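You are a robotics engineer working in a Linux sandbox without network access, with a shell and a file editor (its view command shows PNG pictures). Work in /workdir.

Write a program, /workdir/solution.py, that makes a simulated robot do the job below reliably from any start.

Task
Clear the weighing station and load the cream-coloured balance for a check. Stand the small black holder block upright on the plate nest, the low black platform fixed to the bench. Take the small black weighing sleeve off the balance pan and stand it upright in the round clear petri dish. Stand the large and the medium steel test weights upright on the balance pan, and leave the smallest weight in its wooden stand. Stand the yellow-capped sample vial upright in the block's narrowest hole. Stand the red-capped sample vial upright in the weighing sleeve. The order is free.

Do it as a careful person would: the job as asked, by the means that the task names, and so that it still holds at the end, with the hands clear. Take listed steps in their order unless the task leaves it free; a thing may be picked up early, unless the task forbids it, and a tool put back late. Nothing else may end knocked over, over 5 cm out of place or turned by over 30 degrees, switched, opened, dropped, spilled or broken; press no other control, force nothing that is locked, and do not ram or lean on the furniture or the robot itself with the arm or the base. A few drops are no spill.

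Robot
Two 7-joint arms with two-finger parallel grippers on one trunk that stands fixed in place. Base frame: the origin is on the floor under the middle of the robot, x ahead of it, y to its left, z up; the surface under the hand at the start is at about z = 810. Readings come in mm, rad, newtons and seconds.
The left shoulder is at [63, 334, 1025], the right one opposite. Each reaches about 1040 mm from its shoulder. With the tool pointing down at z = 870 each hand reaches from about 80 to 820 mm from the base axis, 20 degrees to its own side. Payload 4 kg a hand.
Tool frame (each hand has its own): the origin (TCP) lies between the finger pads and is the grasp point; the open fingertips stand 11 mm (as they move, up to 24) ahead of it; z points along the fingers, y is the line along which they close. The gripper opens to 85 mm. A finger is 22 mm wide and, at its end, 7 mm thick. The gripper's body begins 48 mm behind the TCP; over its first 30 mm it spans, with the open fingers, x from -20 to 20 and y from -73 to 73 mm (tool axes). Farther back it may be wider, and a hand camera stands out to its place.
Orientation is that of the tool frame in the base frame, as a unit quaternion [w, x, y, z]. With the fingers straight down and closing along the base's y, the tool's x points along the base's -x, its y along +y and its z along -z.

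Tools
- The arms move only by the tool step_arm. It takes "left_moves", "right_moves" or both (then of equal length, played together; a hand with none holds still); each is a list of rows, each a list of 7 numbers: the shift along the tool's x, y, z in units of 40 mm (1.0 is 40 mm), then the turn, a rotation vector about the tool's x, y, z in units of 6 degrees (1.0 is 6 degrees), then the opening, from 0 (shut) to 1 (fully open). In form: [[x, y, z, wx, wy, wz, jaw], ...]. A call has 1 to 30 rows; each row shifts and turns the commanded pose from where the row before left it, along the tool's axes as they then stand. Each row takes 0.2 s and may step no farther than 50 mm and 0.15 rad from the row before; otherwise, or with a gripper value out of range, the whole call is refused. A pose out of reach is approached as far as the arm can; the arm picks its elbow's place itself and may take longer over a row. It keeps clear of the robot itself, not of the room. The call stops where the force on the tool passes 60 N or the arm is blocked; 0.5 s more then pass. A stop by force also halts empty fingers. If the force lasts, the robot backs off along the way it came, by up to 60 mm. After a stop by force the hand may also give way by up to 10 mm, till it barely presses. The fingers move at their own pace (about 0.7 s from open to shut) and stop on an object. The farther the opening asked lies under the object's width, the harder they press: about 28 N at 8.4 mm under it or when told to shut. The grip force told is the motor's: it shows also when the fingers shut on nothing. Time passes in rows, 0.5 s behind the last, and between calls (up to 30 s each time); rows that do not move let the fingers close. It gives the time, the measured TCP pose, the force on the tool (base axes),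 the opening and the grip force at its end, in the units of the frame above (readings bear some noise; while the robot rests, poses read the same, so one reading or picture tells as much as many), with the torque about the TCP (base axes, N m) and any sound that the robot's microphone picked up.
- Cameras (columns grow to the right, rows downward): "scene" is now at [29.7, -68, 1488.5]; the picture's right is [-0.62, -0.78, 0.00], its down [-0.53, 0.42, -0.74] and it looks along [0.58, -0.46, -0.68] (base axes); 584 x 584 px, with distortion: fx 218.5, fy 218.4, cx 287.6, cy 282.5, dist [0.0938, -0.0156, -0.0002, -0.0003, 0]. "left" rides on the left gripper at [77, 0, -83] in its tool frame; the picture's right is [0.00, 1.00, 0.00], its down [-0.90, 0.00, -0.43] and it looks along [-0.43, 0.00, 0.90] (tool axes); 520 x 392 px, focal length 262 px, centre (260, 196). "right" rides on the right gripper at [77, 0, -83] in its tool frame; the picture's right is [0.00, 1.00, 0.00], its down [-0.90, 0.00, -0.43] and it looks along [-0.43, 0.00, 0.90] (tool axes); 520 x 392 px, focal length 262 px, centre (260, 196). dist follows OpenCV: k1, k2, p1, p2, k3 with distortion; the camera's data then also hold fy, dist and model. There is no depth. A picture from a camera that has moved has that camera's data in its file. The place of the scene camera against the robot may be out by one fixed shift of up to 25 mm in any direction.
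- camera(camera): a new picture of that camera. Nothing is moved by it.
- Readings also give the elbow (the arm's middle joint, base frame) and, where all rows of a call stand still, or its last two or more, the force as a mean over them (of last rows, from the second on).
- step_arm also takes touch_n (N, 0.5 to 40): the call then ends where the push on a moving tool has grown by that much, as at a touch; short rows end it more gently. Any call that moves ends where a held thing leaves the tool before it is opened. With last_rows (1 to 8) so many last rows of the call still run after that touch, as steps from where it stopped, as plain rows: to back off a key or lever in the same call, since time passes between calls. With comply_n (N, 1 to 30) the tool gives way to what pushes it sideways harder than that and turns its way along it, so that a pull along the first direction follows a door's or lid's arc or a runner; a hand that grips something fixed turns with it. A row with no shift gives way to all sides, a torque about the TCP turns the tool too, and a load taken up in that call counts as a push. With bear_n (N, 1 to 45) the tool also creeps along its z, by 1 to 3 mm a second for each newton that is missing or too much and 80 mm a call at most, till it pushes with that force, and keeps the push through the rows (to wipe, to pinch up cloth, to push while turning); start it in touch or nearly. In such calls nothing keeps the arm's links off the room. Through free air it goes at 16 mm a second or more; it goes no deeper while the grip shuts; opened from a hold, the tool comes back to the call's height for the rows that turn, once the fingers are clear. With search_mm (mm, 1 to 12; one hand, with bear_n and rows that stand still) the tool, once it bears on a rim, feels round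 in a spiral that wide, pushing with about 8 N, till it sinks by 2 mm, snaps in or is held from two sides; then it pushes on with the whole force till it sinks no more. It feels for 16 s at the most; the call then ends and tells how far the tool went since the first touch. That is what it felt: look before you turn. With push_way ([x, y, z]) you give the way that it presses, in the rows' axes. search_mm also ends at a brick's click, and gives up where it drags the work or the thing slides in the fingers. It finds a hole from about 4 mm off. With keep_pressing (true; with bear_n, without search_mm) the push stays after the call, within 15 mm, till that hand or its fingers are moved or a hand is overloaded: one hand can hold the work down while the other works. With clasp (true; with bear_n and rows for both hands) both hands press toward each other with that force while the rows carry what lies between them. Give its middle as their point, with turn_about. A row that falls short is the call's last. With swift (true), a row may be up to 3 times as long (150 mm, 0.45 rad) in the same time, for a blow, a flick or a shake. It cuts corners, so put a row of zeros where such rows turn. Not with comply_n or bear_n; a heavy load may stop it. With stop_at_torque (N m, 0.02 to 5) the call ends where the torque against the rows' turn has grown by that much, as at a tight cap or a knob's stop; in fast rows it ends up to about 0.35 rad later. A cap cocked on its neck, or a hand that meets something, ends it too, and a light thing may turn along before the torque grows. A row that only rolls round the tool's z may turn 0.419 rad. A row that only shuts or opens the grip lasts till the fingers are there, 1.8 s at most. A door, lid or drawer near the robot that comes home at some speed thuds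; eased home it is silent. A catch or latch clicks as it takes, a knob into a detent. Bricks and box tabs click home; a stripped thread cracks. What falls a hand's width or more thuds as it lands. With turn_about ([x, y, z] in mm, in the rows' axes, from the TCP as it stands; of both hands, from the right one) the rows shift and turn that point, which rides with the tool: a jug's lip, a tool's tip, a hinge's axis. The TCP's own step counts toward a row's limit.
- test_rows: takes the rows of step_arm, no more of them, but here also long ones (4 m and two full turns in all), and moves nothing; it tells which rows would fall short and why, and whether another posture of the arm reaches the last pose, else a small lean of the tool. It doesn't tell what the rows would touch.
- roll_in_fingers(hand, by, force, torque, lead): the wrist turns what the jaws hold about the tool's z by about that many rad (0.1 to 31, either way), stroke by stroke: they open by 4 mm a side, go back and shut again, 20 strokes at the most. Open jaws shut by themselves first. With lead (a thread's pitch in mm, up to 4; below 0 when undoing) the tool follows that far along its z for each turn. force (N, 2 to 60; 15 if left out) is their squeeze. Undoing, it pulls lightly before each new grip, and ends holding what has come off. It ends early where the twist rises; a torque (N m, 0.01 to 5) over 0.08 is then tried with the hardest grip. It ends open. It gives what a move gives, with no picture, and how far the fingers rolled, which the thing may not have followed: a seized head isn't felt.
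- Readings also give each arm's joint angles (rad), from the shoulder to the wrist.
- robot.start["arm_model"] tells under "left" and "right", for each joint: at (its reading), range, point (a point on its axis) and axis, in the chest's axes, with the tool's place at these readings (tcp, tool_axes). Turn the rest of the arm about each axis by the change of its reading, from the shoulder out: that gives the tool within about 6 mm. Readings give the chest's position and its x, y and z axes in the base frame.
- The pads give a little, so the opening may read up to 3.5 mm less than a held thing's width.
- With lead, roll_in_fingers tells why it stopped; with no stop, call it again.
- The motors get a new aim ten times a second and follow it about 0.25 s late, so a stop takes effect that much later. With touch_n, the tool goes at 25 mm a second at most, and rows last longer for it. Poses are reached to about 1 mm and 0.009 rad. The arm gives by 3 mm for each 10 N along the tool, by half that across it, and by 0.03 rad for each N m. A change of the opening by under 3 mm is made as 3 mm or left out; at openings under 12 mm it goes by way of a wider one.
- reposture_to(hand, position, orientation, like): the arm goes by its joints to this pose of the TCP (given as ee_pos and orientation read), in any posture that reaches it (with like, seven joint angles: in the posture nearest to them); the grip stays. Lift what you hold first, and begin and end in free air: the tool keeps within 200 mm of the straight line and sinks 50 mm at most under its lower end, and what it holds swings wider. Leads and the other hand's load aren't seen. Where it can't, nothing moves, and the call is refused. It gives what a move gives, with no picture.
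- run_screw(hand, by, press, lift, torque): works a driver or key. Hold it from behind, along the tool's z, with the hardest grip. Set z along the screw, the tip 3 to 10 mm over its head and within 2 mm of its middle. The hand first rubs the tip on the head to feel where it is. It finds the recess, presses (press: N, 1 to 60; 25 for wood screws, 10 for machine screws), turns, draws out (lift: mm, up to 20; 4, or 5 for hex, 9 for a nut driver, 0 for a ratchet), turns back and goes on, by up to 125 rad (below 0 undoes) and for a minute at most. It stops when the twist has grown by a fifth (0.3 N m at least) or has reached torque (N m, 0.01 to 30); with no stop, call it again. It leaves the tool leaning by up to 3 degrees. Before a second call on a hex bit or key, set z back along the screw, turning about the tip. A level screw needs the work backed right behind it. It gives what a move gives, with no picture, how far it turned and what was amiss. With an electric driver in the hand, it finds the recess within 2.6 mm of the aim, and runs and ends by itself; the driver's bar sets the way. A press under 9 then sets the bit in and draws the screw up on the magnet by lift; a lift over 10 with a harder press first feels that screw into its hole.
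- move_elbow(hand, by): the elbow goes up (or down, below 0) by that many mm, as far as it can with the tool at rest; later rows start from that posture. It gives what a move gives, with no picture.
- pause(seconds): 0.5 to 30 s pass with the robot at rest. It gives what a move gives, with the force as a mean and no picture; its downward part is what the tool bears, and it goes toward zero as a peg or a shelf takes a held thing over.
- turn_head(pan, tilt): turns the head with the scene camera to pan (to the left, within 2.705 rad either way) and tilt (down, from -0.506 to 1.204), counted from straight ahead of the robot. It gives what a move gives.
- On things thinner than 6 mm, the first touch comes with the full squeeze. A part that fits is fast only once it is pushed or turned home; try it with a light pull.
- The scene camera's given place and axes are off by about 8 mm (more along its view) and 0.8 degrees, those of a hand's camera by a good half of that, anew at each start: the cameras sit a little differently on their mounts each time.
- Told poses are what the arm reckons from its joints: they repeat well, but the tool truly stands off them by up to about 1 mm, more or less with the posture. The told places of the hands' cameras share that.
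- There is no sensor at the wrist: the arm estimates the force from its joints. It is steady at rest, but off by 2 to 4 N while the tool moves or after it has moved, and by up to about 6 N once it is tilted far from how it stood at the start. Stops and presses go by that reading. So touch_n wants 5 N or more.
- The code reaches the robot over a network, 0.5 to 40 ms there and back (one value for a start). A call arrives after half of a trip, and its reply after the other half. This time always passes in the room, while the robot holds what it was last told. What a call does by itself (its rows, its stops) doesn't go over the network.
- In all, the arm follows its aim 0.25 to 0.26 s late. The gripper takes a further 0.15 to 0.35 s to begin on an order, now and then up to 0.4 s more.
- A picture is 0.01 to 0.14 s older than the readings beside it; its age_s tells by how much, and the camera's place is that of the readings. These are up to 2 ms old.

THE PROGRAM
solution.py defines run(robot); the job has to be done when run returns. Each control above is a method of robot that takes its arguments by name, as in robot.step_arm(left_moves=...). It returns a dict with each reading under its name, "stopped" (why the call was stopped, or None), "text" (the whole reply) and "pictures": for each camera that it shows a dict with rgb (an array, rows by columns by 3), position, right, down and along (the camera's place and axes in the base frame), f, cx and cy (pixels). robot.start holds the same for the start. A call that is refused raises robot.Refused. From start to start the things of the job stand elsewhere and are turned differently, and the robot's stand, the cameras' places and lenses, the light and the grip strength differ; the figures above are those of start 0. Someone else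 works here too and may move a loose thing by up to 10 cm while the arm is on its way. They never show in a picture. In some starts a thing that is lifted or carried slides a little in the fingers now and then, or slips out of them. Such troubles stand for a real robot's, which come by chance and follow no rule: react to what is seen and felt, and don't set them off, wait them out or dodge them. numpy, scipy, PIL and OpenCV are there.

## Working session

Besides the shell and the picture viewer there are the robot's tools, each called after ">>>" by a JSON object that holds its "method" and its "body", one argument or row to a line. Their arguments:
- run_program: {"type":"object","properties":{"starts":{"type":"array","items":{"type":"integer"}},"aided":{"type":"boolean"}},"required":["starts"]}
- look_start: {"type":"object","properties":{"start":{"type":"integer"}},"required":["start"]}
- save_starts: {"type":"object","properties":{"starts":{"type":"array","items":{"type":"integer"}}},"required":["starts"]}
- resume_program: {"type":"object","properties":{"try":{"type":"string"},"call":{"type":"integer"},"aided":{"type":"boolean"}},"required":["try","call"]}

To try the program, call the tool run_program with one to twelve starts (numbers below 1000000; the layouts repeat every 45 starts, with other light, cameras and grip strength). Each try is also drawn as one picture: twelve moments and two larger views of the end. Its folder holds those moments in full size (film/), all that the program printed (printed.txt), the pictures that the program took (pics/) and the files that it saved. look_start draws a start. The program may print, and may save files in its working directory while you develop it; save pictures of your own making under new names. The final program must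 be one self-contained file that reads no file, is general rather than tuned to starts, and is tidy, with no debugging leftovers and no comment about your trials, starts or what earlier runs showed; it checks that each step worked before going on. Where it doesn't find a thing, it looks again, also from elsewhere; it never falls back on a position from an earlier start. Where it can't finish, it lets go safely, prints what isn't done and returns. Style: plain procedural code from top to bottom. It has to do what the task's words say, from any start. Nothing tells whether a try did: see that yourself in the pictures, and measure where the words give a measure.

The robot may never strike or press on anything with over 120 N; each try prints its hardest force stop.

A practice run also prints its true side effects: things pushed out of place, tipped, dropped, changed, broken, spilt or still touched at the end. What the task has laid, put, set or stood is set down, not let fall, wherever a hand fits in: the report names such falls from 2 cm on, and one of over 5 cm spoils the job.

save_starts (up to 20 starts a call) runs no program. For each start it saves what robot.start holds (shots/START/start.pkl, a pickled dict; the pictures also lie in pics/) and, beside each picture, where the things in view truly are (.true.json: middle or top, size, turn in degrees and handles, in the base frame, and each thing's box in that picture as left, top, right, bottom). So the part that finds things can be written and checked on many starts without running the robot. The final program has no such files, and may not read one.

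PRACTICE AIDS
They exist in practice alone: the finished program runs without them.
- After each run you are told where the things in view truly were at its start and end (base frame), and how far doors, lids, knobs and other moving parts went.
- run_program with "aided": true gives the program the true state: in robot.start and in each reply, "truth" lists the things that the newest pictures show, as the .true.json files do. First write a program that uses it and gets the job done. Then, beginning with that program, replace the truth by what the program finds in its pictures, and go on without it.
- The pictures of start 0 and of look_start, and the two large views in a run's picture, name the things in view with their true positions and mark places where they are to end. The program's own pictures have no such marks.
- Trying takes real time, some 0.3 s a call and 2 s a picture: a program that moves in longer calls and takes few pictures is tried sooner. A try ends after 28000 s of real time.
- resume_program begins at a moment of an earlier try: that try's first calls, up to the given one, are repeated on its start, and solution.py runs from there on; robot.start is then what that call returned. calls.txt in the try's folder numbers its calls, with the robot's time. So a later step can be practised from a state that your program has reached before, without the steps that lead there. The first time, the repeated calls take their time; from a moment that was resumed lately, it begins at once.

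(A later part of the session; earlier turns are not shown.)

```bash
cd /workdir; cat src/40_move.py src/50_look.py src/60_see.py
```

```text
# ---------------------------------------------------------------- moving

def tool_frame(hand):
    w, x, y, z = state["reading"][hand + "_orientation"]
    return np.array(state["reading"][hand + "_ee_pos"]), Rotation.from_quat([x, y, z, w]).as_matrix()


def pose_now(hand):
    at, axes = tool_frame(hand)
    heading = np.degrees(np.arctan2(axes[0, 1], -axes[1, 1]))
    heading = state["heading"][hand] + wrap(heading - state["heading"][hand])
    return np.r_[at, heading, np.degrees(np.arctan2(axes[2, 0], -axes[2, 2]))]


def finger_gap(hand):
    return state["reading"][hand + "_finger_gap"]


def load_of(hand):
    """Points around what the hand holds, in the tool frame, or None."""
    return state["held"]["load"] if state["held"] and state["held"]["hand"] == hand else None


def play(hand, rows, **options):
    for first in range(0, len(rows), 30):
        chunk = [[float(value) for value in (*row, state["gap"][hand] / OPEN)] for row in rows[first:first + 30]]
        state["reading"] = state["robot"].step_arm(**{hand + "_moves": chunk}, **options)
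        if state["reading"]["stopped"]:
            return False
    return True


def move(hand, pose, step=36.0, rest=0, **options):
    """Go straight to the pose; True if the hand got there."""
    at, axes = tool_frame(hand)
    rows = []
    for point in between(pose_now(hand), pose, step, 7.0):
        ahead = axes_of(point[3], point[4])
        spin = np.degrees(Rotation.from_matrix(axes.T @ ahead).as_rotvec())
        rows.append(np.r_[axes.T @ (point[:3] - at) / 40, spin / 6])
        at, axes = point[:3], ahead
    went = play(hand, rows + [np.zeros(6)] * rest, **options)
    state["heading"][hand] = pose[3] if went else pose_now(hand)[3]
    return went and np.abs(pose_now(hand) - pose).max() < 7


def move_exactly(hand, pose):
    went = move(hand, pose, step=15, rest=2)
    for _ in range(3):
        if went and apart(pose_now(hand), pose) > 0.35:
            went = move(hand, pose, rest=2)
    return went


def set_fingers(hand, gap):
    if gap != state["gap"][hand]:
        state["gap"][hand] = gap
        play(hand, [np.zeros(6)] * 4)


def still_held(hand):
    """Whether the fingers, once they have had time to shut further, are still kept apart by the load."""
    if state["reading"]["stopped"]:
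        play(hand, [np.zeros(6)] * 4)
    return finger_gap(hand) > 5


def wound_up(hand):
    joints = np.array(state["reading"][hand + "_joint angles"])
    plain = posture(hand, pose_now(hand))[2]
    return abs(joints - plain)[[0, 2]].max() > 1.2 or plain[5] > 0.5 and abs(joints - plain)[[4, 6]].max() > 1.6


def straighten_arm(hand):
    """Bring an arm that stands high above the room back to its plain elbow-up posture."""
    pose = pose_now(hand)
    x, y, z, w = Rotation.from_matrix(axes_of(pose[3], pose[4])).as_quat()
    try:
        state["reading"] = state["robot"].reposture_to(hand=hand, position=pose[:3].tolist(), orientation=[w, x, y, z],
                                                       like=posture(hand, pose)[2].tolist())
    except state["robot"].Refused:
        pass


def raise_elbow(hand):
    sunk = posture(hand, pose_now(hand))[0][2] - state["reading"][hand + "_elbow"][2]
    if sunk > 30:
        try:
            state["reading"] = state["robot"].move_elbow(hand=hand, by=float(sunk))
        except state["robot"].Refused:
            pass


def follow(hand, goal):
    corners = route(hand, pose_now(hand), goal, finger_gap(hand), load_of(hand))
    for pose in corners or []:
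        if not move(hand, pose):
            return False
        raise_elbow(hand)
    return corners is not None


def high_pose(hand, direction, radius=500.0, tilt=10.0):
    return np.r_[shoulder(hand)[:2] + turned([radius, 0], direction), HIGH, direction, tilt]


def swing(hand, goal):
    """Go round the shoulder, above everything in the room."""
    start = bearing(hand, pose_now(hand))
    arc = bearing(hand, goal) - start
    for share in np.linspace(0, 1, 2 + int(abs(arc) / 50))[1:-1]:
        move(hand, high_pose(hand, start + share * arc), step=45)
    return move(hand, goal, step=45)


def rise_high(hand):
    for _ in range(4):
        pose = pose_now(hand)
        if pose[2] > HIGH - 15 or follow(hand, high_pose(hand, bearing(hand, pose))):
            return True
        move(hand, shifted(pose_now(hand), up=40), step=10)
    return False


def park(hand):
    if not state["parked"][hand] and rise_high(hand):
        swing(hand, high_pose(hand, 75.0 * SIDE[hand]))
        if wound_up(hand):
            straighten_arm(hand)
        state["parked"][hand] = True


def travel(hand, goal):
    """Take a hand to a pose by a free path, with the other arm out of the way."""
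    park("left" if hand == "right" else "right")
    if state["parked"][hand]:
        state["parked"][hand] = False
        swing(hand, high_pose(hand, bearing(hand, goal)))
    loaded = load_of(hand) is not None
    if (loaded or not wound_up(hand)) and follow(hand, goal):
        return True
    if loaded and not still_held(hand) or not rise_high(hand):
        return False
    straighten_arm(hand)
    return follow(hand, goal)


# ---------------------------------------------------------------- taking pictures

PITCH = np.radians(25.5)
MOUNT_AT = np.array([77.0, 0.0, -83.5])
MOUNT_AXES = np.array([[0, 1, 0], [-np.cos(PITCH), 0, -np.sin(PITCH)], [-np.sin(PITCH), 0, np.cos(PITCH)]]).T


def view_of(hand, picture):
    """A hand camera's picture, with the place of the resting tool when it was taken."""
    at, axes = tool_frame(hand)
    view = dict(hand=hand, rgb=np.asarray(picture["rgb"]), f=picture["f"], centre=np.array([picture["cx"], picture["cy"]]),
                at=at, axes=axes, gap=finger_gap(hand), load=load_of(hand))
    if view["gap"] > OPEN - 0.6 and len(state["finger views"][hand]) < 20:
        state["finger views"][hand].append(view)
    return view


def look(hand):
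    state["reading"] = state["robot"].pause(seconds=0.5)
    return view_of(hand, state["robot"].camera(camera=hand)["pictures"][hand])


def hidden(eyes, points):
    """Whether tall equipment stands between the eyes and the points."""
    start = to_bench(points)
    ray = to_bench(eyes) - start
    ray = np.where(abs(ray) < 1e-6, 1e-6, ray)
    blocked = np.zeros(ray.shape[:-1], bool)
    for x0, x1, y0, y1, bottom, top in FIXTURES[(FIXTURES[:, 5] > 855) & (FIXTURES[:, 2] < 600)]:
        low, high = ([x0 + 2, y0 + 2, bottom] - start) / ray, ([x1 - 2, y1 - 2, top - 3] - start) / ray
        blocked |= np.maximum(np.minimum(low, high).max(-1), 0) < np.minimum(np.maximum(low, high).min(-1), 1)
    return blocked


def viewpoint(point, distance, earlier=()):
    """A hand and a pose from which the camera sees the point well, and not as the `earlier` views did."""
    best = (np.inf, None, None)
    for hand in SIDE:
        swivel, tilt, far = (a.ravel() for a in np.meshgrid(np.arange(-105, 106, 15.0), np.arange(-15, 76, 7.5), [1, 1.25, 1.6]))
        heading = bearing(hand, point) + swivel
        axes = axes_of(heading, tilt)
        eyes = point - distance * far[:, None] * (axes @ MOUNT_AXES @ unit(np.array([0, -0.1, 1])))
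        poses = unwound(hand, np.column_stack([eyes - axes @ MOUNT_AT, heading, tilt]))
        hard = strain(hand, poses)
        cost = (hard / 0.7) ** 2 + ((tilt - 22) / 35) ** 2 + (swivel / 100) ** 2 + 2 * (far - 1)
        cost += 0.8 * state["parked"][hand] + 100 * (hard > 0.85) + 100 * (poses[:, 2] < 905)
        cost += 100 * (clearance(hand, poses, OPEN) < 25)
        for offset in ([0, 0, 0], [7, 7, 0], [7, -7, 0], [-7, 7, 0], [-7, -7, 0]):
            cost += 3 * hidden(eyes, point + offset)
        for view in earlier:
            cost += 3 * (np.linalg.norm(unit(eyes - point) - unit(camera_of(view)[0] - point), axis=1) < 0.35)
        if cost.min() < best[0]:
            best = (cost.min(), hand, poses[cost.argmin()])
    return best[1:] if best[0] < 100 else (None, None)


def look_at(point, distance, count=1, earlier=()):
    """Up to `count` views of a point, each from another side."""
    views = []
    for _ in range(count):
        hand, pose = viewpoint(np.asarray(point, float), distance, [*earlier, *views])
        if hand and travel(hand, pose):
            set_fingers(hand, OPEN)
            views.append(look(hand))
    return views


# ---------------------------------------------------------------- the cameras

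# The fingers' edges are rounded, which makes the camera seem to sit off its place by this much.
EDGE_OFFSET = np.array([-0.2, 0.0, 1.0, 0.28, 0.0, 0.0])


def mounted(shift):
    """Place and axes of a hand camera in the tool frame, for a small error of its mount."""
    return MOUNT_AT + MOUNT_AXES @ shift[:3], MOUNT_AXES @ Rotation.from_rotvec(np.radians(shift[3:])).as_matrix()


def camera_of(view):
    at, axes = mounted(state["mount"][view["hand"]])
    return view["at"] + view["axes"] @ at, view["axes"] @ axes


def pixels(view, eye, axes, points):
    seen = (points - eye) @ axes
    return view["centre"] + view["f"] * seen[..., :2] / np.maximum(seen[..., 2:], 1)


def sample(image, uv):
    uv = np.asarray(uv, np.float32)
    return cv2.remap(image, uv[..., 0], uv[..., 1], cv2.INTER_LINEAR)


def finger_edges():
    """Points on the edges of the open fingers, the edges' directions and the sign of their contrast."""
    y, tip, rows = OPEN / 2, 9.5, []
    edges = [((11, y + 1.3, tip - 6), (11, y + 1.3, tip - 35), 16, 1),
             ((11, y + 6.46, tip - 8), (11, y + 6.46, tip - 35), 16, -1),
             ((11, y + 2.3, tip - 3), (11, y + 5.5, tip - 3), 5, 0),
             ((11, y + 2.3, tip - 37), (11, y + 5.5, tip - 37), 5, 1),
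             ((-11, y, tip - 6), (-11, y, tip - 33), 12, -1),
             ((6, y, tip), (-6, y, tip), 6, -1)]
    for side in (-1, 1):
        for start, end, count, sign in edges:
            points = np.linspace(start, end, count) * [1, side, 1]
            rows += [[*point, *unit(points[-1] - points[0]), sign * side] for point in points]
    rows = np.array(rows)
    return rows[:, :3], rows[:, 3:6], rows[:, 6]


def calibrate(hand):
    """Find how the camera sits on its mount from the open fingers in its pictures."""
    views = state["finger views"][hand]
    grey = cv2.GaussianBlur(np.mean([view["rgb"].mean(2) for view in views], 0).astype(np.float32), (0, 0), 0.7)
    points, tangents, signs = finger_edges()

    def seen(shift, offset=0.0):
        return pixels(views[0], *mounted(shift), points + offset)

    def normals(shift):
        return unit(seen(shift, tangents) - seen(shift))[:, ::-1] * [1, -1]

    shift = np.zeros(6)
    grid = np.mgrid[-11:12, -11:12, -16:17:1.5].reshape(3, -1).T
    uv, soft = seen(shift, -(grid @ MOUNT_AXES.T)[:, None]), cv2.GaussianBlur(np.log(grey + 10), (0, 0), 1.2)
    slope = sample(soft, uv + normals(shift)) - sample(soft, uv - normals(shift))
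    shift[:3] = grid[np.tanh(slope * signs / 0.08).sum(1).argmax()]
    for reach in (3, 2, 1.5):
        offsets, normal = np.arange(-reach, reach + 0.01, 0.1), normals(shift)
        uv = seen(shift)[:, None] + normal[:, None] * offsets[:, None]
        rise = sample(grey, uv + 0.7 * normal[:, None]) - sample(grey, uv - 0.7 * normal[:, None])
        rise = cv2.GaussianBlur(np.where(signs[:, None] == 0, abs(rise), rise * signs[:, None]), (0, 0), 3, sigmaY=0.01)
        peak = rise.argmax(1)
        found = uv[np.arange(len(uv)), peak]
        weight = np.clip(rise.max(1) / 20, 0, 1) * (peak > 0) * (peak < len(offsets) - 1)
        shift = least_squares(lambda s: np.r_[weight * ((seen(s) - found) * normal).sum(1), 0.3 * s[3:]],
                              shift, loss="cauchy", f_scale=0.3).x
    state["mount"][hand] = shift + EDGE_OFFSET


def open_area(view):
    """1 where the picture shows the room, 0 where it shows the fingers or what they hold."""
    if "open" not in view:
        eye, axes = mounted(state["mount"][view["hand"]])
        y, tip = view["gap"] / 2, fingertip(view["gap"])
        parts = [((-11.5, 11.5), (y - 0.5, y + 7.5), (tip - 0.5, tip - 40)),
                 ((-12, 12), (y + 5, y + 13), (tip - 20, tip - 40)),
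                 ((-15, 15), (y - 2, y + 20), (tip - 38, tip - 60)),
                 ((-15, 15), (y + 10, y + 33), (tip - 46, tip - 70)),
                 ((-20, 20), (0, 40), (-42, -75))]
        bodies = [np.array(np.meshgrid(*part)).reshape(3, -1).T * [1, side, 1] for part in parts for side in (-1, 1)]
        if view["load"] is not None:
            bodies.append(view["load"] + 0.15 * (view["load"] - view["load"].mean(0)))
        area = np.ones(view["rgb"].shape[:2], np.float32)
        for body in bodies:
            cv2.fillConvexPoly(area, cv2.convexHull(np.round(pixels(view, eye, axes, body)).astype(np.int32)), 0)
        area[:2], area[-2:], area[:, :2], area[:, -2:] = 0, 0, 0, 0
        view["open"] = area
    return view["open"]


def layers_of(view):
    """Brightness, redness and yellowness, all as logarithms, so that light and colour cast matter little."""
    if "layers" not in view:
        red, green, blue = np.moveaxis(np.log(view["rgb"].astype(np.float32) + 25), 2, 0)
        view["layers"] = np.dstack([np.log(view["rgb"].mean(2, dtype=np.float32) + 10),
                                    red - 1.3 * green + 0.3 * blue, 1.5 * green - blue - 0.5 * red])
    return view["layers"]
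```

```bash
cd /workdir; cat src/70_find.py src/80_search.py
```

```text
# ---------------------------------------------------------------- outlines and matching them to pictures

GREY, RED, YELLOW = 0, 1, 2
DARKER, EITHER, LIGHTER, THIN, GLINT, PLAIN = -1, 0, 1, 2, 3, 4


def ring(radius, z, count, layer, inside, centre=(0, 0), arc=180, facing=0, flank=False):
    """Outline rows (x, y, z, normal x, normal y, layer, look of the inner side, breadth, on the flank)."""
    angles = np.radians(facing + arc * ((np.arange(count) + 0.5) * 2 / count - 1))
    return [[centre[0] + radius * c, centre[1] + radius * s, z, c, s, layer, inside, 0, flank]
            for c, s in zip(np.cos(angles), np.sin(angles))]


def edge(start, end, z, count, layer, inside, breadth=0.0):
    """A straight outline with its inner side on the left."""
    dx, dy = unit(np.subtract(end, start))
    return [[*point, z, dy, -dx, layer, inside, breadth, False] for point in np.linspace(start, end, 2 * count + 1)[1::2]]


def box(x0, x1, y0, y1, z, count, layer, inside):
    corners = [(x0, y0), (x1, y0), (x1, y1), (x0, y1), (x0, y0)]
    return [row for start, end in zip(corners, corners[1:]) for row in edge(start, end, z, count, layer, inside)]


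def flanks(radius, low, high, count, layer, inside):
    """The two sides of an upright cylinder that is seen from +x."""
    return [[0, side * radius, z, 0, side, layer, inside, 0, True] for z in np.linspace(low, high, count) for side in (-1, 1)]


def sides(radius, start, end, count, layer, inside, breadth=0.0):
    """The two sides of a cylinder that lies along x and is seen from +z."""
    return (edge((start, -radius), (end, -radius), 0, count, layer, inside, breadth)
            + edge((end, radius), (start, radius), 0, count, layer, inside, breadth))


def hoop(radius, x, outward, count, layer, inside, breadth=0.0, arc=(5, 40)):
    """Two near parts of a circle round that cylinder."""
    return [[x, side * radius * np.sin(angle), radius * np.cos(angle), outward, 0, layer, inside, breadth, False]
            for angle in np.radians(np.linspace(*arc, count)) for side in (-1, 1)]


def vial_outline(colour):
    rows = ring(3.2, 46, 10, colour, DARKER) + ring(6.6, 46, 12, colour, LIGHTER, arc=100, facing=180) + ring(6.6, 40.4, 7, colour, LIGHTER, arc=75)
    return rows + (ring(3.2, 46, 6, GREY, LIGHTER) if colour == RED else ring(6.6, 46, 12, GREY, LIGHTER))


def weight_outline(radius, height):
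    return (ring(0.88 * radius, 0.955 * height, 18, GREY, GLINT, arc=125, facing=180)
            + ring(0.88 * radius, 0.955 * height, 6, GREY, EITHER, arc=55) + ring(0.98 * radius, 0.71 * height, 8, GREY, GLINT, arc=80)
            + ring(radius, 0, 6, GREY, DARKER, arc=80, flank=True) + flanks(radius, 2, 0.5 * height, 4, GREY, DARKER))


def lying_vial_outline(colour):
    return (sides(6.6, 17, 22.5, 4, colour, LIGHTER) + hoop(6.6, 16.5, -1, 3, colour, LIGHTER) + hoop(6.6, 23, 1, 2, colour, LIGHTER)
            + sides(7.3, -19, 2, 5, GREY, LIGHTER) + hoop(7.5, -19, 1, 2, colour, LIGHTER))


def lying_weight_outline(radius, height):
    return (sides(0.85 * radius, -0.5 * height, 0.24 * height, 6, GREY, LIGHTER, 0.35 * radius)
            + hoop(radius, -0.51 * height, -1, 3, GREY, LIGHTER, 1.2) + hoop(radius, 0.255 * height, 1, 3, GREY, LIGHTER, 1.5, (32, 55))
            + sides(0.35 * radius, 0.28 * height, 0.35 * height, 2, GREY, LIGHTER, 2)
            + hoop(0.75 * radius, 0.37 * height, -1, 2, GREY, LIGHTER, 1.5, (35, 55)) + hoop(0.75 * radius, 0.5 * height, 1, 2, GREY, LIGHTER, 1.5))


OUTLINES = {name: np.array(rows, np.float32) for name, rows in {
    "block": (ring(8.0, 51.0, 14, GREY, DARKER, NARROW_HOLE) + ring(10.8, 51.0, 16, GREY, DARKER, (7.5, -7.2))
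              + ring(4.1, 51.0, 8, GREY, DARKER, (14.0, 14.8)) + ring(4.1, 51.0, 8, GREY, DARKER, (-12.7, -13.4))
              + box(-22.8, 22.8, -25.3, 25.3, 52.0, 6, GREY, EITHER)),
    "sleeve": (ring(8.6, 21.2, 24, GREY, DARKER) + ring(12.3, 0.5, 12, GREY, EITHER, arc=110)
               + flanks(9.75, 8, 18, 3, GREY, DARKER)),
    "filled sleeve": (ring(8.2, 22, 10, GREY, LIGHTER, arc=60) + ring(12.3, 0.5, 12, GREY, EITHER, arc=100)
                      + flanks(9.75, 6, 20, 5, GREY, DARKER)),
    "large weight": weight_outline(11, 39),
    "medium weight": weight_outline(9, 30),
    "yellow vial": vial_outline(YELLOW),
    "red vial": vial_outline(RED),
    "lying sleeve": (sides(9.75, -6.5, 11, 5, GREY, DARKER) + sides(12.3, -10.5, -8.5, 3, GREY, DARKER) + sides(5.5, -5, 9, 3, GREY, LIGHTER, 3)
                     + hoop(9.75, 11, 1, 3, GREY, EITHER, arc=(10, 65)) + hoop(12.3, -11, -1, 3, GREY, EITHER, arc=(10, 65))
                     + hoop(11.8, -8.2, 1, 3, GREY, DARKER, arc=(72, 88)) + hoop(9.75, 2, 1, 5, GREY, PLAIN, 4, (5, 60))),
    "lying large weight": lying_weight_outline(11, 39),
    "lying medium weight": lying_weight_outline(9, 30),
    "lying yellow vial": lying_vial_outline(YELLOW),
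    "lying red vial": lying_vial_outline(RED),
    "dish": ring(43.4, 13.4, 32, GREY, THIN) + ring(44.0, 4.0, 16, GREY, THIN),
    "bench": (box(109, 214, -295, -190, BENCH_Z, 5, YELLOW, LIGHTER) + box(118, 205, -286, -199, BENCH_Z, 5, YELLOW, DARKER)
              + box(255.5, 335.5, 431, 495, PAN_Z, 4, GREY, DARKER)
              + edge((226, 397), (360, 397), 856, 8, GREY, LIGHTER) + edge((360, 531), (226, 531), 856, 8, GREY, LIGHTER)
              + ring(6, NEST_Z, 6, GREY, LIGHTER, (14, 14)) + ring(6, NEST_Z, 6, GREY, LIGHTER, (-14, -14))),
}.items()}
ROUND = [name for name in OUTLINES if name not in ("block", "bench") and "lying" not in name]
AXIS_HEIGHT = {"lying " + name: min(shape["radius"], 11.3) for name, shape in SHAPES.items() if name not in ("block", "dish")}


def outline_axes(name, turns, rays):
    """The outline's axes at each place; that of a round thing is turned about its own axis to face the camera."""
    x = unit(rays * [1, 1, 0]) if name in ROUND else axes_of(turns, 0)[..., 0]
    z = unit(rays - x * (rays * x).sum(1, keepdims=True)) if name in AXIS_HEIGHT else 0 * x + [0, 0, 1]
    return np.stack([x, np.cross(z, x), z], -1)


def match(views, name, places, spread=0.0, masked=True):
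    """How well the outline fits the pictures at each place (x, y, z, turn): about 0 for not at all, 1 at best."""
    outline = OUTLINES[name]
    layer, inside, breadth, flank = outline[:, 5:].T
    count, places = len(outline), places + [0, 0, AXIS_HEIGHT.get(name, 0), 0]
    total, support = np.zeros(len(places)), np.zeros(len(places))
    for view in views:
        eye, axes = camera_of(view)
        tops = places[:, :3] + [0, 0, outline[:, 2].max()]
        depth = (tops - eye) @ axes[:, 2]
        rows = np.arange(len(places))
        if name != "bench":
            uv = pixels(view, eye, axes, tops)
            rows = rows[(depth > 60) & (abs(uv - view["centre"]) < view["centre"] + 10).all(1)]
            rows = rows[~hidden(eye, tops[rows])]
        else:
            depth = np.full(len(places), 1.15 * (eye[2] - BENCH_Z))
        if not len(rows):
            continue
        blur = np.clip(0.55 * spread * view["f"] / np.median(depth[rows]), 0.5, 4)
        layers = cv2.GaussianBlur(layers_of(view), (0, 0), blur)
        for chunk in np.array_split(rows, 1 + len(rows) // 8000):
            ray = eye - places[chunk, :3]
            basis = (axes.T @ outline_axes(name, places[chunk, 3], ray)).astype(np.float32)
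            middle = basis @ outline[:, :3].T - (ray @ axes)[:, :, None].astype(np.float32)
            reach = np.maximum(spread, 1.2 * depth[chunk] / view["f"]).astype(np.float32)
            outward = basis[:, :, :2] @ outline[:, 3:5].T * np.maximum(reach[:, None, None], breadth)
            seen = np.concatenate([middle - outward, middle + outward, middle], 2)
            u, v = (np.float32(view["centre"][i]) + np.float32(view["f"]) * seen[:, i] / np.maximum(seen[:, 2], 1) for i in (0, 1))
            values = cv2.remap(layers, u, v, cv2.INTER_LINEAR)[:, np.arange(3 * count), np.tile(layer, 3).astype(int)]
            inner, outer, on = values[:, :count], values[:, count:2 * count], values[:, 2 * count:]
            step = np.select([inside == THIN, inside == GLINT, inside == EITHER, inside == PLAIN],
                             [3 * abs(on - (inner + outer) / 2) - abs(inner - outer) / 2, np.maximum(inner, on) - outer,
                              abs(inner - outer), 0.06 - abs(inner - on) - abs(outer - on)],
                             inside * (inner - outer))
            area = open_area(view) if masked else np.ones_like(open_area(view))
            free = cv2.remap(area, u[:, count:2 * count].copy(), v[:, count:2 * count].copy(), cv2.INTER_NEAREST)
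            slant = np.clip((np.hypot(ray[:, 0], ray[:, 1]) / abs(ray[:, 2]) - 0.1) / 0.25, 0, 1)
            shown = free * np.where(flank, slant[:, None], 1)
            total[chunk] += (shown * step / (abs(step) + 0.2)).sum(1) / count
            support[chunk] += shown.sum(1) / count
    return total / (support + 0.25)


def climb(views, name, place, steps, masked=True):
    """Improve a place by trying its neighbours at ever smaller distances; `steps` are the first ones."""
    steps = np.array(steps, float)
    offsets = np.array(np.meshgrid(*[[-2, -1, 0, 1, 2] if step else [0] for step in steps])).reshape(4, -1).T
    while True:
        places = place + offsets * steps
        scores = match(views, name, places, 0.8 * steps[0], masked)
        place = places[scores.argmax()]
        if steps[0] < 0.15:
            return place, scores.max()
        steps /= 2


def best_near(views, name, place, reach, masked=True):
    """The best place within `reach` of the given one, and its score."""
    offsets = np.arange(-reach, reach + 0.1, 1.0)
    turns = [0] if name in ROUND else np.arange(-9, 10, 3.0)
    places = place + np.array(np.meshgrid(offsets, offsets, [0], turns)).reshape(4, -1).T
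    best = places[match(views, name, places, 0.8, masked).argmax()]
    return climb(views, name, best, [0.5, 0.5, 0, 0 if name in ROUND else 1.5], masked)


def find_tape(views):
    """The middle and the turn of the square of yellow tape, from a plan of the bench top."""
    x, y = np.meshgrid(np.arange(0, 1600, 3.0), np.arange(-1400, 1400, 3.0))
    floor = np.dstack([x, y, np.full_like(x, BENCH_Z)])
    total, support = 0, 0.3
    for view in views:
        uv = pixels(view, *camera_of(view), floor)
        yellow = cv2.morphologyEx(cv2.GaussianBlur(layers_of(view)[..., YELLOW], (0, 0), 0.8), cv2.MORPH_TOPHAT, np.ones((15, 15)))
        free = sample(open_area(view), uv)
        total, support = total + free * np.minimum(sample(yellow, uv), 0.35), support + free
    plan, best = (total / support).astype(np.float32), (-np.inf, None)
    cells = np.dstack(np.meshgrid(*[np.arange(-90, 91, 3.0)] * 2))
    for turn in np.arange(0, 90, 3.0):
        out = abs(abs(turned(cells, -turn)).max(-1) - 48)
        kernel = (out < 4) / (out < 4).sum() - (abs(out - 12) < 4) / (abs(out - 12) < 4).sum()
        _, score, _, (column, row) = cv2.minMaxLoc(cv2.filter2D(plan, -1, kernel))
        if score > best[0]:
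            best = (score, np.array([x[row, column], y[row, column], turn]))
    return best[1]


def fit_bench(views):
    """The bench frame (x, y, turn) that fits the pictures best, and its score."""
    tape = find_tape(views)
    turns = (tape[2] + np.arange(0, 360, 90)[:, None] + np.arange(-5, 5.1, 0.4)).ravel()
    places = np.array([[*(tape[:2] - turned([161.5, -242.5], turn)), 0, turn] for turn in turns])
    place, score = climb(views, "bench", places[match(views, "bench", places, 4).argmax()], [2.4, 2.4, 0, 0.3])
    return np.array([place[0], place[1], wrap(place[3])]), score


# ---------------------------------------------------------------- finding the loose things

# The least score at which an outline counts as seen.
LEAST = {"block": 0.25, "dish": 0.18, "large weight": 0.24, "medium weight": 0.24, "sleeve": 0.34, "filled sleeve": 0.38,
         "red vial": 0.2, "yellow vial": 0.18, "lying sleeve": 0.27, "lying large weight": 0.34, "lying medium weight": 0.34,
         "lying red vial": 0.33, "lying yellow vial": 0.33}
RIVAL = {"large weight": "medium weight", "medium weight": "large weight"}

# In the bench frame: the corners of the area searched, points that cover it, and places that are easily hidden.
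WORK_AREA = np.array([[-166, -300], [480, 588]])
SURVEY = [(-70, 500), (-40, 330), (-70, 150), (-40, -60), (130, -130), (300, -80), (340, 110), (150, 100),
          (140, 290), (330, 290), (280, 470), (110, 540)]
NOOKS = [(40, 565), (170, 500), (45, 435), (-80, 500), (30, 150), (-50, 120), (140, 380), (300, 560), (420, 330), (420, 60)]


def middle_of(name, thing):
    return corners_of(name, thing).mean(0)


def outline_of(name, thing):
    vial = state["things"].get("red vial")
    if thing["lying"]:
        return "lying " + name
    if name == "sleeve" and vial and not vial["lying"] and apart(vial["at"], thing["at"]) < 5:
        return "filled sleeve"
    return name


def measure(name, thing, views, reach=7, masked=True):
    """How surely the views show the thing near this place (1 is just enough), and where exactly."""
    outline = outline_of(name, thing)
    place, score = best_near(views, outline, np.r_[thing["at"], thing["turn"]], reach, masked)
    return score / LEAST[outline], dict(thing, at=place[:3], turn=place[3])


def forget(name):
    if name in state["things"]:
        state["lost"][name] = state["things"].pop(name)["at"]


def track(name, views):
    """Update a thing's place from the views, or count it as lost if they don't show it there."""
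    sureness, thing = measure(name, state["things"][name], views)
    if sureness < 1:
        forget(name)
        return False
    state["things"][name] = thing
    return True


def resting_spots(name, centre, radius, step):
    """A grid of points around the centre on which the thing could rest."""
    offsets = np.arange(-radius, radius + 0.1, step)
    spots = np.column_stack([a.ravel() for a in np.meshgrid(offsets, offsets)])
    spots = spots[apart(spots, [0, 0]) <= radius] + centre[:2]
    spots = surface_under(spots[((to_bench(spots) > WORK_AREA[0]) & (to_bench(spots) < WORK_AREA[1])).all(1)])
    for other, thing in state["things"].items():
        if "dish" not in (name, other):
            spots = spots[apart(spots, thing["at"]) > 0.7 * (SHAPES[name]["radius"] + SHAPES[other]["radius"])]
    return spots[np.isfinite(spots[:, 2])]


def guesses(name, views, centre, radius, lying):
    """The few places around the centre where the thing's outline fits best."""
    outline = "lying " + name if lying else name
    step, turns = (3.0, [0]) if outline in ROUND else (4.0, np.arange(0, 360, 15.0))
    spots = resting_spots(name, centre, radius, step)
    if outline not in OUTLINES or not len(spots):
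        return []
    places = np.column_stack([np.repeat(spots, len(turns), 0), np.tile(turns, len(spots))])
    scores, found = match(views, outline, places, 0.8 * step), []
    for _ in range(5):
        best = places[scores.argmax()]
        found.append(dict(at=best[:3], turn=best[3], lying=lying))
        scores[(apart(places, best) < 15) & (abs(wrap(places[:, 3] - best[3])) < 40)] = -1
    return found


def judge(name, thing, views, reach):
    """As measure, but less sure of a weight that looks more like the other one."""
    sureness, thing = measure(name, thing, views, reach)
    if name in RIVAL and RIVAL[name] not in state["things"]:
        sureness -= 2 * max(measure(RIVAL[name], thing, views, 5)[0] - sureness, 0)
    return sureness, thing


def identify(name, views, centre, radius, postures=(False, True)):
    """Seek a thing around the centre in the views, and take a closer look at what seems to be it."""
    things = state["things"]
    options = [thing for lying in postures for thing in guesses(name, views, centre, radius, lying)]
    if "vial" in name and HOLDERS[name][0] in things:
        options.append(dict(at=seat(name), turn=0.0, lying=False))
    if name == "sleeve" and "red vial" in things:
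        options.append(dict(things["red vial"], at=surface_under(things["red vial"]["at"][None])[0]))
    options = sorted((judge(name, thing, views, 3) for thing in options), key=lambda option: -option[0])
    for sureness, thing in options[:2]:
        if sureness > 0.85 and (sureness < 2 or thing["lying"]):
            closer = look_at(middle_of(name, thing), 170, 2)
            sureness, thing = judge(name, thing, closer or views, 7)
        if sureness > 1.15:
            things[name] = thing
            state["lost"].pop(name, None)
            return


def missing():
    return [name for name in SHAPES if name in state["lost"]]


def search_around(point, names):
    views = look_at(point, 260, 2)
    for name in names:
        identify(name, views, point, 150)


def survey():
    return [view for x, y in SURVEY for view in look_at(from_bench([x, y, BENCH_Z + 20]), 300)]


def identify_all(views, postures):
    for name in missing():
        identify(name, views, from_bench(WORK_AREA.mean(0)), 560, postures)


def search_nooks():
    for x, y in NOOKS + SURVEY:
        if missing():
            search_around(from_bench([x, y, BENCH_Z + 20]), missing())
    state["lost"].clear()


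def find_lost():
    """Look for lost things where they were last, then all over the bench, then into every nook."""
    for name in missing():
        search_around(state["lost"][name] + [0, 0, 15], [name])
    if missing():
        identify_all(survey(), (False, True))
    search_nooks()


def find_bench():
    """Find the station from above with one hand's camera, and with the other's if that fails."""
    views = []
    for hand in ("right", "left") if state["robot"].start["head pan, tilt"][0] < 0.3 else ("left", "right"):
        state["parked"][hand] = False
        for direction in (45, 5, -35):
            swing(hand, high_pose(hand, direction * SIDE[hand], 620, 40))
            views.append(look(hand))
        calibrate(hand)
        state["bench"], score = fit_bench(views)
        if score > 0.24:
            return True
        park(hand)
    return False


def find_everything():
    views = survey()
    for hand in SIDE:
        calibrate(hand)
    place, _ = climb(views, "bench", np.insert(state["bench"], 2, 0), [1.6, 1.6, 0, 0.2])
    state["bench"] = place[[0, 1, 3]]
    identify_all(views, (False,))
    search_nooks()
```

```bash
cd /workdir; cat src/90_job.py dev/wrap.py; cat dev/lg
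```

```text
# ---------------------------------------------------------------- picking up and setting down

def first_free(hand, pose, offsets, gap):
    """The pose shifted by the first of the offsets (up, back) that leaves the arm some ease and room."""
    options = np.array([shifted(pose, up, back) for up, back in offsets])
    good = (strain(hand, options) < 0.97) & (clearance(hand, options, gap, load=load_of(hand)) > 7)
    return options[good.argmax() if good.any() else -1]


def headroom(name, thing, pose):
    """How far the hand must rise from the pose for its fingers to be well over the thing."""
    tilt = np.radians(pose[4])
    tips = pose[2] - FINGER_LENGTH * np.cos(tilt) - FINGER_HALF * abs(np.sin(tilt))
    return corners_of(name, thing)[:, 2].max() + 10 - tips


def let_go(hand, gap, rise):
    set_fingers(hand, gap)
    state["held"] = None
    move(hand, shifted(pose_now(hand), rise), step=10)


def pick_up(name, plan):
    """Close in on the thing, looking again on the way, and grip it; True if it is in the hand."""
    hand, pick, planned = plan["hand"], plan["pick"], state["things"][name]
    over, views = headroom(name, planned, pick), []
    start = first_free(hand, pick, [(over + 45, 45), (over + 45, 0), (over + 25, 30), (over + 15, 0), (over, 0)], plan["gap"])
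    set_fingers(hand, plan["gap"])
    if not travel(hand, start):
        return False
    for _ in range(2):
        views.append(look(hand))
        if not (planned["lying"] or track(name, views[-1:]) and track(name, views)):
            return False
        thing = state["things"][name]
        heading = plan["pick"][3] + thing["turn"] - planned["turn"]
        pick = poses_holding(hand, thing["at"], [heading], pick[4], plan["hold"])[0]
        if not move(hand, shifted(pick, over), step=20, rest=1):
            return False
    if not move(hand, pick, step=4, rest=1, touch_n=12):
        move(hand, shifted(pose_now(hand), over), step=10)
        forget(name)
        return False
    set_fingers(hand, 0.0)
    if abs(finger_gap(hand) - SHAPES[name]["width"]) > 6:
        let_go(hand, plan["gap"], over)
        forget(name)
        return False
    at, axes = tool_frame(hand)
    plan["place_hold"] = (plan["place_hold"] + (thing["at"] - at) @ axes - plan["hold"]) * [1, 0, 1]
    state["held"] = dict(name=name, hand=hand, load=(corners_of(name, thing) - at) @ axes, turn=thing["turn"] - heading)
    del state["things"][name]
    move(hand, shifted(pose_now(hand), 15), step=5)
    return True


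def touch_down(hand, level, force=6):
    """Go down toward the level until the load twice meets something at one height."""
    goal, last = shifted(pose_now(hand), level - pose_now(hand)[2]), np.inf
    for _ in range(5):
        move(hand, goal, step=1.5, touch_n=force)
        height = pose_now(hand)[2]
        if not state["reading"]["stopped"] or last - height < 1.2 or not still_held(hand):
            return
        last = height
        move(hand, shifted(pose_now(hand), 2.5))


def stir_in(hand, rim):
    """Sink a vial slowly on a small helix, so that it slips off the hole's chamfer; True if it went in."""
    if not (move(hand, shifted(rim, 12), step=1.5, touch_n=6) and move_exactly(hand, shifted(rim, 12))):
        return False
    angles = np.radians(60 * np.arange(60))
    path = rim[:3] + np.column_stack([1.8 * np.cos(angles), 1.8 * np.sin(angles), np.linspace(12, -4.5, 60)])
    path[-1, :2] = rim[:2]
    at, axes = tool_frame(hand)
    return play(hand, [np.r_[step @ axes / 40, 0, 0, 0] for step in np.diff([at, *path], axis=0)], touch_n=6)


def aim_at_holder(name, plan):
    """Look at the holder and at a vial in the fingers, and correct the plan; False if the holder is gone."""
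    view = look(plan["hand"])
    if not (still_held(plan["hand"]) and track(HOLDERS[name][0], [view])):
        return False
    if "vial" in name:
        vial = dict(at=view["at"] + view["axes"] @ plan["place_hold"], turn=0.0, lying=False)
        sureness, vial = measure(name, vial, [view], masked=False)
        if sureness > 1:
            plan["place_hold"] = (vial["at"] - view["at"]) @ view["axes"]
    plan["target"] = seat(name)
    return True


def bring_over(name, plan, depth):
    """Bring the load over its target; the pose at which it should rest there, or None."""
    hand, place = plan["hand"], plan["place"]
    if plan["final"] and name in HOLDERS:
        offsets = [(depth + up, share * (15 + 1.3 * place[4])) for share in (1, 0.7, 0.4) for up in (28, 50, 75)]
        if not (travel(hand, first_free(hand, place, offsets, finger_gap(hand))) and aim_at_holder(name, plan)):
            return None
    place = poses_holding(hand, plan["target"], [place[3]], plan["place_tilt"], plan["place_hold"])[0]
    over = first_free(hand, place, [(depth + 28, 0), (depth + 16, 0)], finger_gap(hand))
    return place if travel(hand, over) and move_exactly(hand, over) and still_held(hand) else None


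def lower_load(name, plan):
    """Lower the load onto its target, a vial into its hole; True once it rests there."""
    hand, depth = plan["hand"], HOLDERS[name][2] if plan["final"] and name in HOLDERS else 0
    misses = 0
    while misses < 2:
        place = bring_over(name, plan, depth)
        if place is None:
            return False
        if not depth or stir_in(hand, shifted(place, depth)):
            touch_down(hand, place[2] - 10)
            if depth and pose_now(hand)[2] > place[2] + 5:
                touch_down(hand, place[2] - 10, 12)
            if not depth or pose_now(hand)[2] < place[2] + 14:
                return still_held(hand)
        slid = max(pose_now(hand)[2] - place[2] - depth - 0.4, 0)
        plan["place_hold"] = plan["place_hold"] - np.array([0, 0, slid]) @ tool_frame(hand)[1]
        misses += 0.5 if slid > 2 else 1
        if not (still_held(hand) and move(hand, shifted(pose_now(hand), 20), step=4)):
            return False
    return False


def set_down(name, plan):
    """Carry the load to the plan's target, let go once it rests there, and see that it stands."""
    hand = plan["hand"]
    if lower_load(name, plan):
        thing = dict(at=plan["target"], turn=state["held"]["turn"] + plan["place"][3], lying=plan["lying"])
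        let_go(hand, plan["gap"], max(headroom(name, thing, pose_now(hand)), 10))
        state["things"][name] = thing
        views = [look(hand)]
        if plan["lying"]:
            forget(name)
        else:
            track(name, views)
        if plan["final"] and name in ("sleeve", "yellow vial"):
            track(HOLDERS[name][0], views)


def carry(name, plan):
    """Move one thing as planned; if it can't be set down there, stand it on a free spot of the bench."""
    hand, origin = plan["hand"], state["things"][name]["at"]
    state["tries"][name] += 1
    if not pick_up(name, plan):
        state["failed"].append(dict(hand=hand, pose=plan["pick"]))
        return
    if still_held(hand):
        set_down(name, plan)
    if state["held"] and still_held(hand):
        state["failed"].append(dict(hand=hand, pose=plan["place"]))
        spots = [spot for spot in free_spots(name, pose_now(hand)) if all(apart(spot, at) > 160 for at in state["lost"].values())]
        for spot in spots[:12] + [origin]:
            aside = best_place(name, [dict(plan, final=False)], [spot])
            if np.isfinite(aside["cost"]) and state["held"] and still_held(hand):
                set_down(name, aside)
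    if state["held"]:
        if still_held(hand):
            touch_down(hand, BENCH_Z)
            let_go(hand, plan["gap"], 50)
        else:
            let_go(hand, 0.0, 40)
        state["lost"][name] = np.r_[pose_now(hand)[:2], BENCH_Z]


# ---------------------------------------------------------------- the job

def begin(robot):
    """Raise and park both arms, and learn from their first pictures how the hand cameras sit."""
    state.clear()
    state.update({"robot": robot, "reading": robot.start, "bench": None, "things": {}, "lost": dict.fromkeys(SHAPES),
                  "held": None, "failed": [], "tries": dict.fromkeys(SHAPES, 0), "heading": {}, "gap": dict.fromkeys(SIDE, OPEN),
                  "parked": dict.fromkeys(SIDE, False), "mount": {}, "finger views": {"left": [], "right": []}})
    for hand in SIDE:
        view_of(hand, robot.start["pictures"][hand])
        spin = np.degrees(robot.start[hand + "_joint angles"][6])
        state["heading"][hand] = bearing(hand, tool_frame(hand)[0]) - SIDE[hand] * spin
    for hand in SIDE:
        move(hand, high_pose(hand, bearing(hand, pose_now(hand))))
        look(hand)
        park(hand)
        look(hand)
        calibrate(hand)


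def check_work():
    """Look at every thing again from two sides; what isn't where it should be counts as lost."""
    things = state["things"]
    for names in (("dish", "red vial", "sleeve"), ("block", "yellow vial"), ("large weight", "medium weight")):
        placed = [name for name in names if in_place(name)]
        views = look_at(np.mean([middle_of(name, things[name]) for name in placed], 0), 190, 2) if placed else []
        for name in placed if views else []:
            track(name, views)


def run(robot):
    begin(robot)
    if not find_bench():
        print("Nothing is done: the weighing station was not found.")
        return
    find_everything()
    checked = False
    for _ in range(40):
        name, plan = next_carry()
        if name:
            carry(name, plan)
        elif checked:
            break
        else:
            check_work()
        checked = not name
        find_lost()
    for hand in SIDE:
        park(hand)
    undone = [name + (" is not in its place" if name in state["things"] else " was not found") for name in SHAPES if not in_place(name)]
    print("Not done: " + "; ".join(undone) + "." if undone else "Everything is in its place.")


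# ======================= development wrapper
import pickle, time, traceback, types
LOG = open("log.txt", "w"); SHOTS = []; TRUTH = {}
def fmt(a):
    if isinstance(a, (np.ndarray, list, tuple)) and len(a) and not isinstance(a[0], (str, dict)): return str(np.round(np.array(a, float), 1).tolist()).replace(" ", "")
    if isinstance(a, (float, np.floating)): return "%.2f" % a
    return str(a)
def note(*a):
    print("## t%.0f p%d" % (state["reading"]["time"], len(SHOTS) - 1), *[fmt(x) for x in a], file=LOG, flush=True)
def spy(robot):
    n = [0]
    def hook(name):
        def call(**k):
            n[0] += 1
            try: r = getattr(robot, name)(**k)
            except robot.Refused as e:
                print(n[0], name, "REFUSED", e, file=LOG, flush=True); raise
            if name == "camera":
                SHOTS.append(dict(call=n[0], truth=r.get("truth"), cam=k["camera"]))
                return r
            if name == "pause": return r
            h = k.get("hand") or ("left" if "left_moves" in k else "right")
            rows = k.get(h + "_moves")
            if rows is None or any(any(x[:6]) for x in rows) or len(rows) > 1 or r["stopped"]:
                extra = [l for l in r["text"].split("\n") if not l.startswith(("time", "left", "right", "chest", "head"))]
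                print(n[0], name[:4], h[0], len(rows or []), "t%.1f" % r["time"], fmt(r[h + "_ee_pos"]), "F", fmt(r[h + "_contact_force"]), "gap", r[h + "_finger_gap"], r[h + "_grip_force"],
                      "q", fmt(r[h + "_joint angles"]), (r["stopped"] or "")[:110], " | ".join(l for l in extra if not l.startswith("stopped"))[:200], file=LOG, flush=True)
            return r
        return call
    return types.SimpleNamespace(start=robot.start, Refused=robot.Refused, **{m: hook(m) for m in ("step_arm", "camera", "pause", "reposture_to", "move_elbow", "test_rows")})
_look = look
def look(hand):
    v = _look(hand); SHOTS[-1].update({k: x for k, x in v.items() if k != "rgb"}); v["truth"] = SHOTS[-1]["truth"]; v["index"] = len(SHOTS) - 1
    SHOTS[-1]["time"] = state["reading"]["time"]; SHOTS[-1]["held"] = state["held"] and state["held"]["name"]
    return v
KEY = {'block': 'vial holder block', 'sleeve': 'weighing sleeve', 'large weight': 'hundred gram test weight', 'medium weight': 'fifty gram test weight', 'red vial': 'sample vial', 'yellow vial': 'sample vial', 'dish': 'petri dish'}
def err(name, thing, views):
    c = [t for t in views[-1].get("truth") or [] if t["name"] == KEY[name]]
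    if not c: return ""
    m = middle_of(name, thing); t = min(c, key=lambda t: apart(t.get("centre", t.get("top")), m))
    return "err" + fmt(m[:2] - np.array(t.get("centre", t.get("top"))[:2])) + (" tilt %s" % t["tilt"] if t.get("tilt") else "") + (" dturn %.1f" % wrap(thing["turn"] - t["yaw"]) if name == "block" else "")
def traced(fn, before=None, after=None):
    f = globals()[fn]
    def g(*a, **k):
        if before: note(">", fn, *before(*a, **k))
        r = f(*a, **k)
        if after: note("<", fn, *after(r, *a, **k))
        return r
    globals()[fn] = g
_measure = measure
def measure(name, thing, views, reach=7, masked=True):
    s, t = _measure(name, thing, views, reach, masked)
    if reach == 7 or s > 0.85 and reach == 3: note("  measure", outline_of(name, t), "views", len(views), "r", reach, "sure", s, "bench", to_bench(t["at"]), "shift", t["at"][:2] - thing["at"][:2], err(name, t, views), "" if masked else "in hand")
    return s, t
traced("carry", lambda n, p: (n, p["hand"], "pick", p["pick"], "place", p["place"], "cost", p["cost"], "final", p["final"], "gap", p["gap"]))
traced("pick_up", None, lambda r, n, p: (r, finger_gap(p["hand"])))
traced("set_down", None, lambda r, n, p: (n, "held", bool(state["held"]), finger_gap(p["hand"])))
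traced("touch_down", None, lambda r, h, l, *a: (pose_now(h)[2] - l - 10,))
traced("stir_in", None, lambda r, h, rim: (r, pose_now(h)[2] - rim[2]))
traced("forget", lambda n: (n,))
traced("identify", None, lambda r, n, *a: (n, n in state["things"]))
traced("fit_bench", None, lambda r, v: r)
traced("check_work", lambda: ())
traced("straighten_arm", lambda h: (h,))
traced("search_around", lambda p, n: (to_bench(p), n))
_travel, _route = travel, route
def travel(hand, goal):
    r = _travel(hand, goal)
    if not r: note("TRAVEL FAILED", hand, goal, pose_now(hand))
    return r
def route(hand, start, goal, gap, load=None):
    r = _route(hand, start, goal, gap, load)
    if r is None: note("NO ROUTE", hand, start, goal)
    return r
_run = run
def run(robot):
    t = time.time()
    try: _run(spy(robot))
    except Exception: traceback.print_exc(); traceback.print_exc(file=LOG)
    keep = [{k: x for k, x in s.items() if k in ("call", "truth", "hand", "f", "centre", "at", "axes", "gap", "held", "time", "load")} for s in SHOTS]
    pickle.dump(dict(shots=keep, bench=state["bench"], mount=state["mount"], truth0=robot.start.get("truth")), open("shots.pkl", "wb"))
    print("sim %.0f s, cpu %.0f s, %d pictures, tries %s" % (state["reading"]["time"], time.process_time(), len(SHOTS), "".join(map(str, state["tries"].values()))))
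#!/bin/bash
# lg run from to : log lines between call numbers
awk -v a=$2 -v b=$3 '{ if ($1 ~ /^[0-9]+$/) n=$1; if (n>=a && n<=b) print }' $1/log.txt | grep -vE '^(left|right)_' | sed 's/q \[[^]]*\]//; s/stopped in row/STOP/; s/(\(right\|left\) hand): //; s/the force on the tool changed.*/touch/' | cut -c1-${4:-200}
```

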